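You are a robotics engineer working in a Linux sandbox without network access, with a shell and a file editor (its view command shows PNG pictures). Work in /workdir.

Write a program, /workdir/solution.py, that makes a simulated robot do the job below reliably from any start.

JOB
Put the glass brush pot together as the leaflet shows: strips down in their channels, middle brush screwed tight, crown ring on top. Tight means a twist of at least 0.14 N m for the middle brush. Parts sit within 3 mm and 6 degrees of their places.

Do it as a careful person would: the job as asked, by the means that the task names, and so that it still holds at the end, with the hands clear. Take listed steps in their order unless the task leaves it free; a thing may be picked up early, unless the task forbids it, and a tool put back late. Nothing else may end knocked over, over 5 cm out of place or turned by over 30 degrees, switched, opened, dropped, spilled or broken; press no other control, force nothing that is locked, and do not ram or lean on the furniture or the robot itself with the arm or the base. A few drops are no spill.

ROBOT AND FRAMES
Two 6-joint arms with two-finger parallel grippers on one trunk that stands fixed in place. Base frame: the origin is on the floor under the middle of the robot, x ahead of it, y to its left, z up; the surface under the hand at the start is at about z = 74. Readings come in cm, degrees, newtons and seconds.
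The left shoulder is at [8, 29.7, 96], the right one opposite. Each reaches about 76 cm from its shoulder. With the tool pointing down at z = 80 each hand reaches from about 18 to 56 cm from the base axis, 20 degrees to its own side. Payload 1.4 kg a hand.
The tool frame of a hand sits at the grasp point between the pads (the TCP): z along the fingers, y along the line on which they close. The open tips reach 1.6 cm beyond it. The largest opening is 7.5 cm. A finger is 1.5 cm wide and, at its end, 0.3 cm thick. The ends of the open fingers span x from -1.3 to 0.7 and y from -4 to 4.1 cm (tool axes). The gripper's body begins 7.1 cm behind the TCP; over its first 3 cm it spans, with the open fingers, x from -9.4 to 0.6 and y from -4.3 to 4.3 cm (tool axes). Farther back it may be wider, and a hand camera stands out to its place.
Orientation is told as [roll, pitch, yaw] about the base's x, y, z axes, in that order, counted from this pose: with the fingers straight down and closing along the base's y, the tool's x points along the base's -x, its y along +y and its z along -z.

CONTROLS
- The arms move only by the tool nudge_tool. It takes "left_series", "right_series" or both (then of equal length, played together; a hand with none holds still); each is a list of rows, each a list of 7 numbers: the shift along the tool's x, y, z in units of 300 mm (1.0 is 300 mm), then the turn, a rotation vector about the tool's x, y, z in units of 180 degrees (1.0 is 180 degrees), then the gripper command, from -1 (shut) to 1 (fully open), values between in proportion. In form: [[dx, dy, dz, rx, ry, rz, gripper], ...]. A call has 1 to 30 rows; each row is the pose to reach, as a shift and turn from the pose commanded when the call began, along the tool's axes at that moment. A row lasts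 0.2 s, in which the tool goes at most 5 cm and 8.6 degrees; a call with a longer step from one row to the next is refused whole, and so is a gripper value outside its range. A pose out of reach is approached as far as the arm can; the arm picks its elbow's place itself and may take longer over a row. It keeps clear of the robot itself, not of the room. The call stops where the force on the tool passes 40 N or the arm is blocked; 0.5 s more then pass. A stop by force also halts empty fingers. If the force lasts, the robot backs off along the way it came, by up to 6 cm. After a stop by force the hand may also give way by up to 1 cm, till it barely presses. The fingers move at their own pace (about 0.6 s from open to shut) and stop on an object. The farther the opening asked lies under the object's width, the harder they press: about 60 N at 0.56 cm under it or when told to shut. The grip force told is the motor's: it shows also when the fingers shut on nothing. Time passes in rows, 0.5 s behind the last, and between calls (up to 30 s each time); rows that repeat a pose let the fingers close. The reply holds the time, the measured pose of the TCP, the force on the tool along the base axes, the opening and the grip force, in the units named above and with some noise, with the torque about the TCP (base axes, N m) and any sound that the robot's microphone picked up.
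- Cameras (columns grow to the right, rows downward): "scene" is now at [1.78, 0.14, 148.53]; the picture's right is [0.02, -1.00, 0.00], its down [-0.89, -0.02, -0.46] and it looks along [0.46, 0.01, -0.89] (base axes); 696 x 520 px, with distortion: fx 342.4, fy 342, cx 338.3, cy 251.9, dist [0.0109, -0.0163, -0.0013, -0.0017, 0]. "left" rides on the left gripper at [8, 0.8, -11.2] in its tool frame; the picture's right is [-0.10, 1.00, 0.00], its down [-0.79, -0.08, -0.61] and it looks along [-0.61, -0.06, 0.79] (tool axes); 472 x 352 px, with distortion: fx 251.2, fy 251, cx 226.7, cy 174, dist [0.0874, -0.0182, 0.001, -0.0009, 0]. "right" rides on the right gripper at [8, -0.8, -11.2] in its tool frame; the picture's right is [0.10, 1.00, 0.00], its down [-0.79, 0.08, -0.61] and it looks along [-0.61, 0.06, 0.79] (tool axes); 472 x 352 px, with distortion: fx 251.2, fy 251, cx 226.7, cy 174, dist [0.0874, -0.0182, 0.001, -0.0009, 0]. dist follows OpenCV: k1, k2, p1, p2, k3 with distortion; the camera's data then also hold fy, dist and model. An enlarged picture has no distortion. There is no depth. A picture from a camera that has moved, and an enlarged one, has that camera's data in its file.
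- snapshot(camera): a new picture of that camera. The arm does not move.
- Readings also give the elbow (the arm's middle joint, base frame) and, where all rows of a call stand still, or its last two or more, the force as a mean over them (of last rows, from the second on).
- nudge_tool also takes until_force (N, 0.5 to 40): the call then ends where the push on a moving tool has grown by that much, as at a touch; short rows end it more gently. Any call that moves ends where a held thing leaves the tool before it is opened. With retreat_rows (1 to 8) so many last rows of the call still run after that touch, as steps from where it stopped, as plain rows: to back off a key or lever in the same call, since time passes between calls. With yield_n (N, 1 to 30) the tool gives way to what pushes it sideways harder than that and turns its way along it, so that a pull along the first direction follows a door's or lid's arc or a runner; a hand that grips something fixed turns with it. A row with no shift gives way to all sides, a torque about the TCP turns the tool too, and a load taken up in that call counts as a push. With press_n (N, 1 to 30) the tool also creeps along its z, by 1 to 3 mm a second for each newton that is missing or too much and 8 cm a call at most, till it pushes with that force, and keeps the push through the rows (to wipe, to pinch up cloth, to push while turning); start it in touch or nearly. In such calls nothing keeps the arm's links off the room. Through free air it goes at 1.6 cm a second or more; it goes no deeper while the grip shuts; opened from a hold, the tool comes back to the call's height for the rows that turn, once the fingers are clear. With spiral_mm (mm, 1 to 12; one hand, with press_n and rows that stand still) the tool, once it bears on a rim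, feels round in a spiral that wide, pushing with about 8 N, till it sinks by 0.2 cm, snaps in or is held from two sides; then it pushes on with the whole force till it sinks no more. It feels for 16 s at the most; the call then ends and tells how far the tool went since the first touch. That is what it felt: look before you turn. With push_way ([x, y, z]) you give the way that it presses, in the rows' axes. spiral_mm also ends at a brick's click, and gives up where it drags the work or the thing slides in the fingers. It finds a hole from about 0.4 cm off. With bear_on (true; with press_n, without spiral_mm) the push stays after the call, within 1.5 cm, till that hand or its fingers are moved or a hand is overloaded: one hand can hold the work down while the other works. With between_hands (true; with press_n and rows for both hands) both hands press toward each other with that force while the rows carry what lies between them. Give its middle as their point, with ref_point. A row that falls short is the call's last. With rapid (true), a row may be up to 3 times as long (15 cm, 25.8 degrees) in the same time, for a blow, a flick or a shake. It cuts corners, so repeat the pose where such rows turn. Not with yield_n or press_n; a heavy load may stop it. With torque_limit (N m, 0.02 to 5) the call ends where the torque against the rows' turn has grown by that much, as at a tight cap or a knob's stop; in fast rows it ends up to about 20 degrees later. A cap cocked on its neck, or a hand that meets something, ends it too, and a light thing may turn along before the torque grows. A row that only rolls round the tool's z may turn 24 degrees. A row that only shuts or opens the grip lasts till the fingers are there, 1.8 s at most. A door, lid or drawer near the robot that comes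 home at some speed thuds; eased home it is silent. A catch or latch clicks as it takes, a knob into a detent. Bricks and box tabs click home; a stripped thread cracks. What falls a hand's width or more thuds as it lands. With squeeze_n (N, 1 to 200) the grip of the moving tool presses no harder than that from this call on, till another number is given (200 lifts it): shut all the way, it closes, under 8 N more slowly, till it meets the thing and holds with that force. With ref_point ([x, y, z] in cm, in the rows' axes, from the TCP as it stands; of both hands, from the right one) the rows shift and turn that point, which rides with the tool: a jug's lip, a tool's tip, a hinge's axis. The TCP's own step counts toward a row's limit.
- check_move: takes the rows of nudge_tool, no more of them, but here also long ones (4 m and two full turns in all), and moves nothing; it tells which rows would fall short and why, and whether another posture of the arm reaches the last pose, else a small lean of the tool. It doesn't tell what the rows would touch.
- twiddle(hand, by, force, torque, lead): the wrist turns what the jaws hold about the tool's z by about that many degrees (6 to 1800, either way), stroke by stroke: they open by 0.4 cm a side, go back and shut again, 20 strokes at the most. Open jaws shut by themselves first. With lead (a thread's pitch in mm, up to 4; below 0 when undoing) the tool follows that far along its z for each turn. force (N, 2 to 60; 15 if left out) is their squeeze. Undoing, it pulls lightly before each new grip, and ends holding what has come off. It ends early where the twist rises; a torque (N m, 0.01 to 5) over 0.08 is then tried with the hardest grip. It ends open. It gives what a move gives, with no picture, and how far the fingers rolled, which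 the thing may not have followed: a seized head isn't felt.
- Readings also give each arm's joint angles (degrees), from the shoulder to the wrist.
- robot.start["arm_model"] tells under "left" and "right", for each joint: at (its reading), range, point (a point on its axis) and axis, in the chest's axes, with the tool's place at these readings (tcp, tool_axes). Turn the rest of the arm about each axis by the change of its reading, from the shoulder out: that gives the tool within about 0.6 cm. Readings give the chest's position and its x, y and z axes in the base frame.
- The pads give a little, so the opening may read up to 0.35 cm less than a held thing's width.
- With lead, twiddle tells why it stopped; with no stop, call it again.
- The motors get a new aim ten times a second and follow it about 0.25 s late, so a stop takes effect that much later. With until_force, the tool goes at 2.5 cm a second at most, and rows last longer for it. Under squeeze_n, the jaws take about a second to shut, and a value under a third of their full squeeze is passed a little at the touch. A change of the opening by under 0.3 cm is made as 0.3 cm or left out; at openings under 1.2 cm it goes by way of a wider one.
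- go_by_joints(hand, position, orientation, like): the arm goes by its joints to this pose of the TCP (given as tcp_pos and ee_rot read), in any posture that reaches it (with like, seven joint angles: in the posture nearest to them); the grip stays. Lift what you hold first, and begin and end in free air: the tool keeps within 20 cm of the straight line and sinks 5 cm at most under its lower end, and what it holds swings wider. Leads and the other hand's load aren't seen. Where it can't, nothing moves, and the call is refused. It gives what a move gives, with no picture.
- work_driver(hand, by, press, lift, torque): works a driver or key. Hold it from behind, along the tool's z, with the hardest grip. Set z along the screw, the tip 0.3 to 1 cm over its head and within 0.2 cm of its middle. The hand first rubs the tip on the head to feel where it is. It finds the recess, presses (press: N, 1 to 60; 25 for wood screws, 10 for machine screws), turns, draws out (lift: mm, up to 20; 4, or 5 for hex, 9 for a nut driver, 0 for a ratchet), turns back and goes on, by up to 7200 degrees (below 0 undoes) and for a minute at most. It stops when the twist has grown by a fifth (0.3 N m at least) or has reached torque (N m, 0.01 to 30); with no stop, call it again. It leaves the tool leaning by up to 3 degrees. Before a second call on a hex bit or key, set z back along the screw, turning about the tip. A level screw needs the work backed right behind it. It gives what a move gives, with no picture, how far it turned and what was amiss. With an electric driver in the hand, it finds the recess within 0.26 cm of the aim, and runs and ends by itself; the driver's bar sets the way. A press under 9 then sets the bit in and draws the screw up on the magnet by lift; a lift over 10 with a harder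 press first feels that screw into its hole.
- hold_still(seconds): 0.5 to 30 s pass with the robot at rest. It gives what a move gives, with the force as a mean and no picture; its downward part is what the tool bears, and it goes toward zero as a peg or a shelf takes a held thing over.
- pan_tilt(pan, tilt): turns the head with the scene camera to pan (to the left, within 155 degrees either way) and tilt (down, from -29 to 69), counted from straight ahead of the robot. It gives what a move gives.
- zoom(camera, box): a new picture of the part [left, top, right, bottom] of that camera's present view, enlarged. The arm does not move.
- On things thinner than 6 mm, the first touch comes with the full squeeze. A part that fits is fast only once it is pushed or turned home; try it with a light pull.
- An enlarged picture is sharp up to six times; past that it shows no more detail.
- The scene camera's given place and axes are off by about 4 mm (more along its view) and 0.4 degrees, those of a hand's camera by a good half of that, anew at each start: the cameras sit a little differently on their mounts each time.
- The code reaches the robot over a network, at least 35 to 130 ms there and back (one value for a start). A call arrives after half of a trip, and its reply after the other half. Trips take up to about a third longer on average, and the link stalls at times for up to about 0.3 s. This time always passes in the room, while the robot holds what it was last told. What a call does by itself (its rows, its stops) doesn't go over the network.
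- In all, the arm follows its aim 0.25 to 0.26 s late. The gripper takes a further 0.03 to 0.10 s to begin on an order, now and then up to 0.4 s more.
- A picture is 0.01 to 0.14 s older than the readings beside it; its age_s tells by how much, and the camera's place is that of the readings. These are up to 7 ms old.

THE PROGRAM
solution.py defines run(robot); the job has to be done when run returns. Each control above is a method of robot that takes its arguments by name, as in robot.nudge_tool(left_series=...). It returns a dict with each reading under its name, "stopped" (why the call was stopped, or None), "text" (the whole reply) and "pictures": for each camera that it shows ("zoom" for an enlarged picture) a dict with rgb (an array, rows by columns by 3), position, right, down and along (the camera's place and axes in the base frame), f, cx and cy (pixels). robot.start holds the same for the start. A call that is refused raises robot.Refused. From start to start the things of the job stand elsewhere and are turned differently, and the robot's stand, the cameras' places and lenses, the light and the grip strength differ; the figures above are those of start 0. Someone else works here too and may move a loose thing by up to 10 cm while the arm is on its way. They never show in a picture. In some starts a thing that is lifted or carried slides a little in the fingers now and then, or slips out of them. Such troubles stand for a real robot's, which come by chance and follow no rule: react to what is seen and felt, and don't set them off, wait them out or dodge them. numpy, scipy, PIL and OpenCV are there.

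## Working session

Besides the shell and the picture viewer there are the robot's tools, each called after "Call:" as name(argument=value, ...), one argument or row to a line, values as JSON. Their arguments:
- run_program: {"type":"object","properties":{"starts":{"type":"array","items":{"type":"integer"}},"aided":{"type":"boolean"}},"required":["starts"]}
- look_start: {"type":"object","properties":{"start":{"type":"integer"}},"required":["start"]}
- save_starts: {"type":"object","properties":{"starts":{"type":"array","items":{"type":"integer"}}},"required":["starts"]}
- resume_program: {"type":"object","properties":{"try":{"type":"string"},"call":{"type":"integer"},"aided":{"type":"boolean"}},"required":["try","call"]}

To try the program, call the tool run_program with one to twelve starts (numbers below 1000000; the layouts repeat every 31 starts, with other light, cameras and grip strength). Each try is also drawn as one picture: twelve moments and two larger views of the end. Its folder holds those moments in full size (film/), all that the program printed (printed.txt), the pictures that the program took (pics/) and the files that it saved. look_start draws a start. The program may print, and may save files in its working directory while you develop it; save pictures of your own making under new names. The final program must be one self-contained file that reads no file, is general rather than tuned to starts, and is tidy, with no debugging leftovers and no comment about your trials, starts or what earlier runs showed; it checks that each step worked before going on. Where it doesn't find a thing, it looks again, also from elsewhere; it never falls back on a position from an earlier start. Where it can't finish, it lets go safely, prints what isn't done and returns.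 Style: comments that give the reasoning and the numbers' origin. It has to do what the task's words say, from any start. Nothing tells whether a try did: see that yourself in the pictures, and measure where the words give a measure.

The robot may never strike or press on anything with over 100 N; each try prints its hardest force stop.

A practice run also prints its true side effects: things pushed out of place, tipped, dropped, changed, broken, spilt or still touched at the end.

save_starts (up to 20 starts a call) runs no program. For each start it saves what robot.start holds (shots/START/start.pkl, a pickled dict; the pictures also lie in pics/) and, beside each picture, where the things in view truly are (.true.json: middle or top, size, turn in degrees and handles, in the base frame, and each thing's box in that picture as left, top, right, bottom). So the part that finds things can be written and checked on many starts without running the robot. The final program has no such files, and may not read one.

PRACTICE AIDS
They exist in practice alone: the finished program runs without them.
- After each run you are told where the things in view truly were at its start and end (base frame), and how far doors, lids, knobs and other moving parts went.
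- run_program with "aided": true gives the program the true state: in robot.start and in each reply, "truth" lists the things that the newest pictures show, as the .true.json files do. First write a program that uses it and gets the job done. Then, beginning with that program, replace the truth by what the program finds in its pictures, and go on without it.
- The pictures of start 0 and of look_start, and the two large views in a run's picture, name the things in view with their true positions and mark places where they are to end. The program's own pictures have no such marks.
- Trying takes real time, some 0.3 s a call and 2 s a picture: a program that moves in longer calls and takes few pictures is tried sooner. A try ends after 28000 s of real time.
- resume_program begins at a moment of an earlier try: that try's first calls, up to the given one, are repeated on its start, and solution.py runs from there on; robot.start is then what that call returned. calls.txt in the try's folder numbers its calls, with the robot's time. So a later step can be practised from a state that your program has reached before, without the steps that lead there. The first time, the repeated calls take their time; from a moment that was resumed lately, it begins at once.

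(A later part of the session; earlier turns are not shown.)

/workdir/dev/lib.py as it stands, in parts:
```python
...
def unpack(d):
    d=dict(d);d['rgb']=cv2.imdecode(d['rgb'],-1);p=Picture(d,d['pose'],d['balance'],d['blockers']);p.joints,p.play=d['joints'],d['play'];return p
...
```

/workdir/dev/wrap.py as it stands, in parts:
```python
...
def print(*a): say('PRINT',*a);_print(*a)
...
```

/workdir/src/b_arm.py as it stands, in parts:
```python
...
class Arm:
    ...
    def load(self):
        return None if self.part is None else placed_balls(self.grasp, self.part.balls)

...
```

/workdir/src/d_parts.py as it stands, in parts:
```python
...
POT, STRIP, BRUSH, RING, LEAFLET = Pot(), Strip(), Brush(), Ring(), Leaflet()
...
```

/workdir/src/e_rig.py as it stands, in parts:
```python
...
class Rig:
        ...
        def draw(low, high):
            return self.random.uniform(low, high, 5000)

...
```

```bash
cd /workdir && ls shots | tr '\n' ' '; cat > /tmp/d2.py <<'EOF'
import json,glob,numpy as np
out=[]
for s in range(21):
    T={}
    for f in glob.glob(f'shots/{s}/**/*.true.json',recursive=True):
        d=json.load(open(f));d=d if isinstance(d,list) else d.get('things',d)
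        for t in d:
            if 'strip' in t['name'] and 'tray' not in t['name']: T[tuple(t['centre'])]=t
    for t in T.values():
        x,y,z=t['centre'];r=np.hypot(x-6,y-30);rad=np.degrees(np.arctan2(y-30,x-6));off=(t['yaw']+90-rad+90)%180-90
        if r>45 and abs(off)>45: out.append((round(r),s,t['centre'],round(off),t['tilt'],t['size']))
for o in sorted(out): print(o)
EOF
./py /tmp/d2.py
```

```text
0 1 10 11 12 13 14 15 16 17 18 19 2 20 3 4 5 6 7 8 9 (46, 5, [49.8, 44.0, 75.1], -55, 90, [2.4, 3.4, 13.0])
(46, 20, [51.9, 25.1, 76.1], -82, 90, [2.4, 3.4, 13.0])
(47, 5, [52.7, 23.8, 75.5], 73, 90, [2.4, 3.4, 13.0])
(47, 19, [53.3, 26.4, 76.1], -80, 90, [2.4, 3.4, 13.0])
(48, 11, [53.4, 24.3, 75.5], -88, 90, [2.4, 3.4, 13.0])
(48, 14, [52.9, 22.4, 76.1], -72, 90, [2.4, 3.4, 13.0])
(49, 16, [54.6, 26.5, 75.5], -75, 90, [2.4, 3.4, 13.0])
(49, 17, [53.0, 14.5, 75.5], 79, 90, [2.4, 3.4, 13.0])
(50, 1, [53.1, 14.0, 75.5], 90, 90, [2.4, 3.4, 13.0])
(50, 11, [56.1, 24.4, 76.1], -84, 90, [2.4, 3.4, 13.0])
(50, 12, [56.1, 28.6, 75.5], 65, 90, [2.4, 3.4, 13.0])
(51, 9, [56.9, 23.0, 75.5], -82, 90, [2.4, 3.4, 13.0])
(51, 18, [55.6, 19.1, 75.5], -90, 90, [2.4, 3.4, 13.0])
(52, 8, [49.1, 1.3, 75.1], 46, 90, [2.4, 3.4, 13.0])
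(52, 10, [57.6, 21.8, 75.1], -85, 90, [2.4, 3.4, 13.0])
(52, 13, [54.4, 11.9, 75.5], -62, 88, [2.4, 3.4, 13.0])
(53, 13, [57.1, 15.7, 75.1], -61, 90, [2.4, 3.4, 13.0])
(54, 16, [55.9, 10.4, 75.1], -59, 90, [2.4, 3.4, 13.0])
(54, 20, [58.3, 17.9, 75.5], -87, 90, [2.4, 3.4, 13.0])
(55, 0, [60.5, 27.2, 75.6], -88, 94, [2.4, 3.4, 13.0])
(55, 17, [52.1, -0.2, 75.7], -54, 90, [2.4, 3.4, 13.0])
(56, 5, [62.1, 25.4, 75.8], 84, 90, [2.4, 3.4, 13.0])
(56, 12, [59.8, 14.1, 76.5], -57, 85, [2.4, 3.4, 13.0])
(58, 16, [64.0, 32.6, 76.1], -86, 90, [2.4, 3.4, 13.0])
(60, 6, [64.6, 41.8, 75.1], 81, 90, [2.4, 3.4, 13.0])
(61, 9, [66.9, 29.8, 75.9], -76, 93, [2.4, 3.4, 13.0])
(61, 18, [67.4, 26.8, 75.5], 88, 90, [2.4, 3.4, 13.0])
(65, 2, [60.6, -6.0, 75.7], -71, 90, [2.4, 3.4, 13.0])
(65, 16, [70.9, 34.2, 75.1], -81, 90, [2.4, 3.4, 13.0])
(66, 12, [71.9, 37.0, 75.6], 62, 89, [2.4, 3.4, 13.0])
(66, 18, [65.9, 3.4, 75.1], 88, 90, [2.4, 3.4, 13.0])
```

```bash
cd /workdir && ls view | head -50; ls shots/0 shots/0/pics; cat shots/0/pics/*scene*.true.json | head -c 2500; ls runs/016_start7 runs/016_start7/film
```

```text
a.png
b.png
fric.png
loc_011_start0.png
loc_012_start13.png
loc_012_start14.png
loc_012_start17.png
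loc_012_start2.png
loc_012_start3.png
loc_012_start4.png
m0.png
m1.png
m2.png
m3.png
shots/0:
pics
start.pkl

shots/0/pics:
000_left.json
000_left.png
000_left.true.json
000_right.json
000_right.png
000_right.true.json
000_scene.json
000_scene.png
000_scene.true.json
{"time_s": 0.0, "things": [{"name": "brush pot", "centre": [41.4, 1.9, 82.1], "size": [17.6, 17.6, 16.3], "yaw": 83.0, "tilt": 0, "foot_top_z": [74.0, 90.3], "box": [297, 201, 369, 279]}, {"name": "brush strip", "centre": [34.2, 29.6, 75.5], "size": [2.4, 3.4, 13.0], "yaw": -11.0, "tilt": 90, "foot_top_z": [74.2, 76.9], "box": [185, 254, 239, 282]}, {"name": "brush strip", "centre": [51.4, 45.3, 75.1], "size": [2.4, 3.4, 13.0], "yaw": -67.0, "tilt": 90, "foot_top_z": [73.8, 76.5], "box": [167, 210, 175, 218]}, {"name": "brush strip", "centre": [24.8, 14.1, 75.7], "size": [2.4, 3.4, 13.0], "yaw": -112.0, "tilt": 90, "foot_top_z": [74.0, 77.3], "box": [255, 279, 292, 336]}, {"name": "brush strip", "centre": [29.8, 33.4, 75.9], "size": [2.4, 3.4, 13.0], "yaw": -172.0, "tilt": 90, "foot_top_z": [74.2, 77.6], "box": [161, 275, 223, 294]}, {"name": "brush strip", "centre": [60.5, 27.2, 75.6], "size": [2.4, 3.4, 13.0], "yaw": 179.0, "tilt": 94, "foot_top_z": [73.6, 77.6], "box": [222, 169, 260, 190]}, {"name": "brush strip", "centre": [37.0, 45.0, 75.1], "size": [2.4, 3.4, 13.0], "yaw": 109.0, "tilt": 90, "foot_top_z": [73.8, 76.5], "box": [142, 239, 163, 283]}, {"name": "crown ring", "centre": [49.0, -35.4, 75.9], "size": [16.6, 16.6, 3.1], "yaw": -70.0, "tilt": 0, "foot_top_z": [74.4, 77.5], "box": [448, 214, 496, 251]}, {"name": "middle brush", "centre": [25.4, -21.5, 76.5], "size": [5.2, 4.9, 15.4], "yaw": -11.0, "tilt": 90, "foot_top_z": [74.0, 78.9], "box": [402, 292, 475, 325]}, {"name": "strip tray", "centre":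 [42.6, 26.8, 76.2], "size": [24.0, 28.0, 4.4], "yaw": -84.0, "tilt": 0, "foot_top_z": [74.0, 78.4], "box": [177, 189, 282, 296]}]}runs/016_start7:
calls.txt
film
film.png
log.pkl
pics
printed.txt
solution.py
trace.txt

runs/016_start7/film:
00_0s.png
01_30s.png
02_71s.png
03_118s.png
04_173s.png
05_244s.png
06_303s.png
07_419s.png
08_580s.png
09_720s.png
10_844s.png
11_948s.png
```

```bash
cd /workdir && ls runs/016_start7/pics | wc -l; ls runs/016_start7/pics | tail -5; grep -n "ring" runs/016_start7/trace.txt | head -3; ls runs/002_start1/pics | head -20; cat > /tmp/d3.py <<'EOF'
from dev.lib import *
L=log('016_start7')
ims=[]
E=[e for e in L if e['kind']=='recognise' and e['part']=='RING']
e=E[-1]
for p in e['pictures']: ims.append(cv2.resize(draw(unpack(p),[(RING,e['pose'])],1),(640,478)))
e=[e for e in L if e['kind']=='seats' and e['part']=='RING'][3]
p=unpack(e['pictures'][0]);ims.append(cv2.resize(draw(p,[],1),(640,478)))
e=[e for e in L if e['kind']=='nopot'][0]
p=unpack(e['pictures'][0]);ims.append(cv2.resize(draw(p,[(POT,e['bench']['pot'])],1),(640,478)))
cv2.imwrite('view/a.png',np.vstack([np.hstack(ims[:2]),np.hstack(ims[2:])])[...,::-1])
EOF
./py /tmp/d3.py
```

```text
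508
680_zoom.png
681_zoom.json
681_zoom.png
682_zoom.json
682_zoom.png
218:[477 t722 r1683 c135] SEATS crown ring [0] 0.18/43/0.10
229:[495 t753 r1753 c142] SEATS crown ring [0] 0.19/45/0.10
243:[523 t788 r1910 c148] SEATS crown ring [0] 0.68/164/0.59
000_left.json
000_left.png
000_right.json
000_right.png
000_scene.json
000_scene.pngTraceback (most recent call last):
  File "/tmp/d3.py", line 7, in <module>
    e=[e for e in L if e['kind']=='seats' and e['part']=='RING'][3]
      ~~~~~~~~~~~~~~~~~~~~~~~~~~~~~~~~~~~~~~~~~~~~~~~~~~~~~~~~~~^^^
IndexError: list index out of range
```

View /workdir/view/a.png

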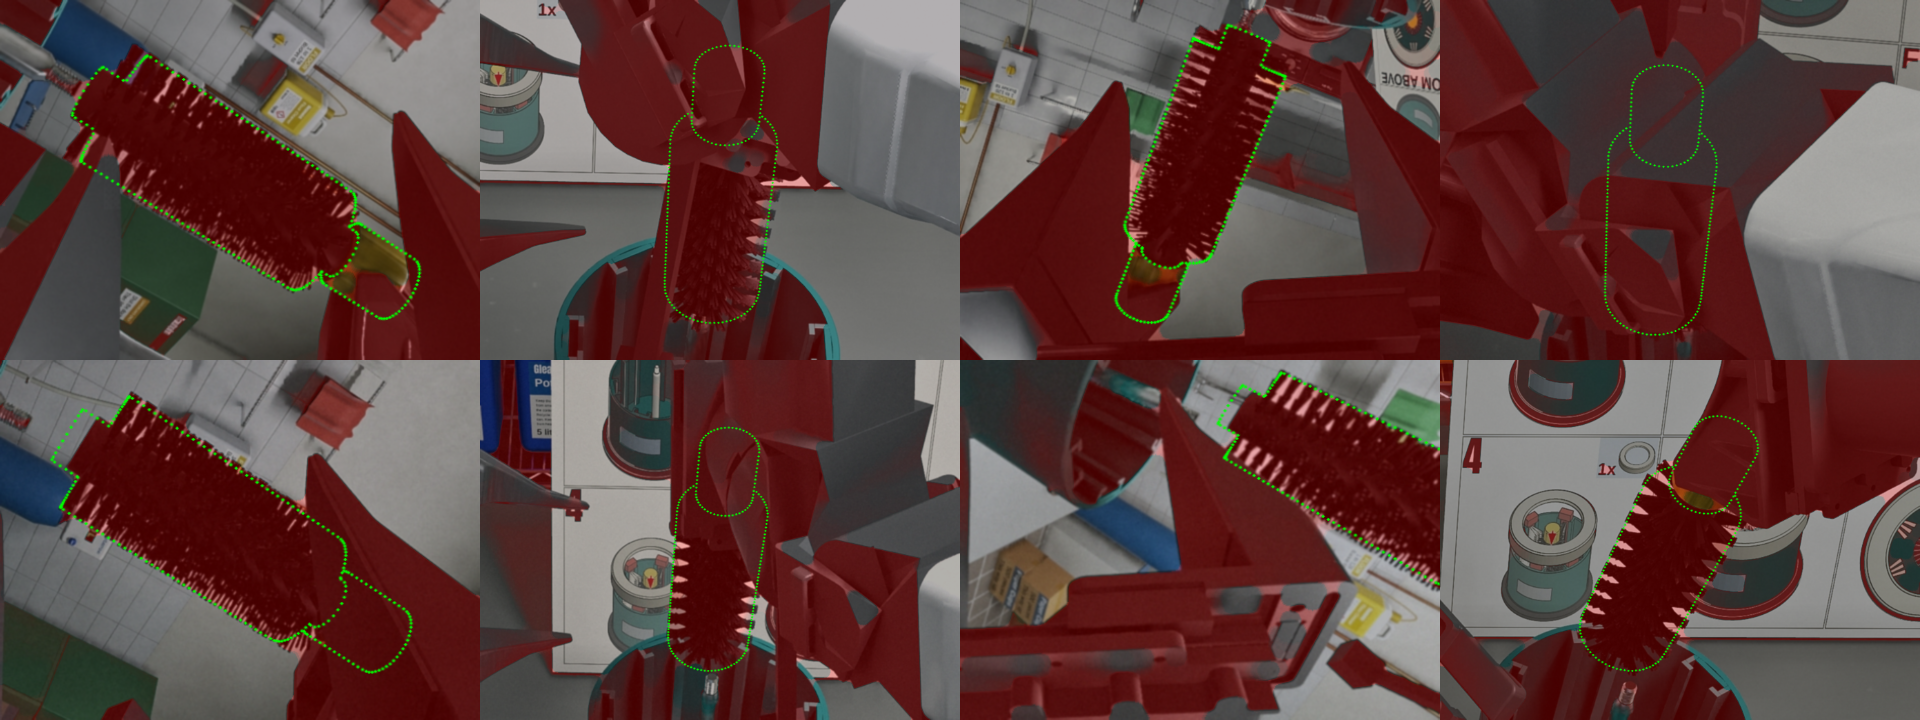

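```bash
cd /workdir && sed -i "s/e\['part'\]=='RING'\]\[3\]/e['part']=='RING'][-1]/" /tmp/d3.py && ./py /tmp/d3.py
```

```text
(no output)
```

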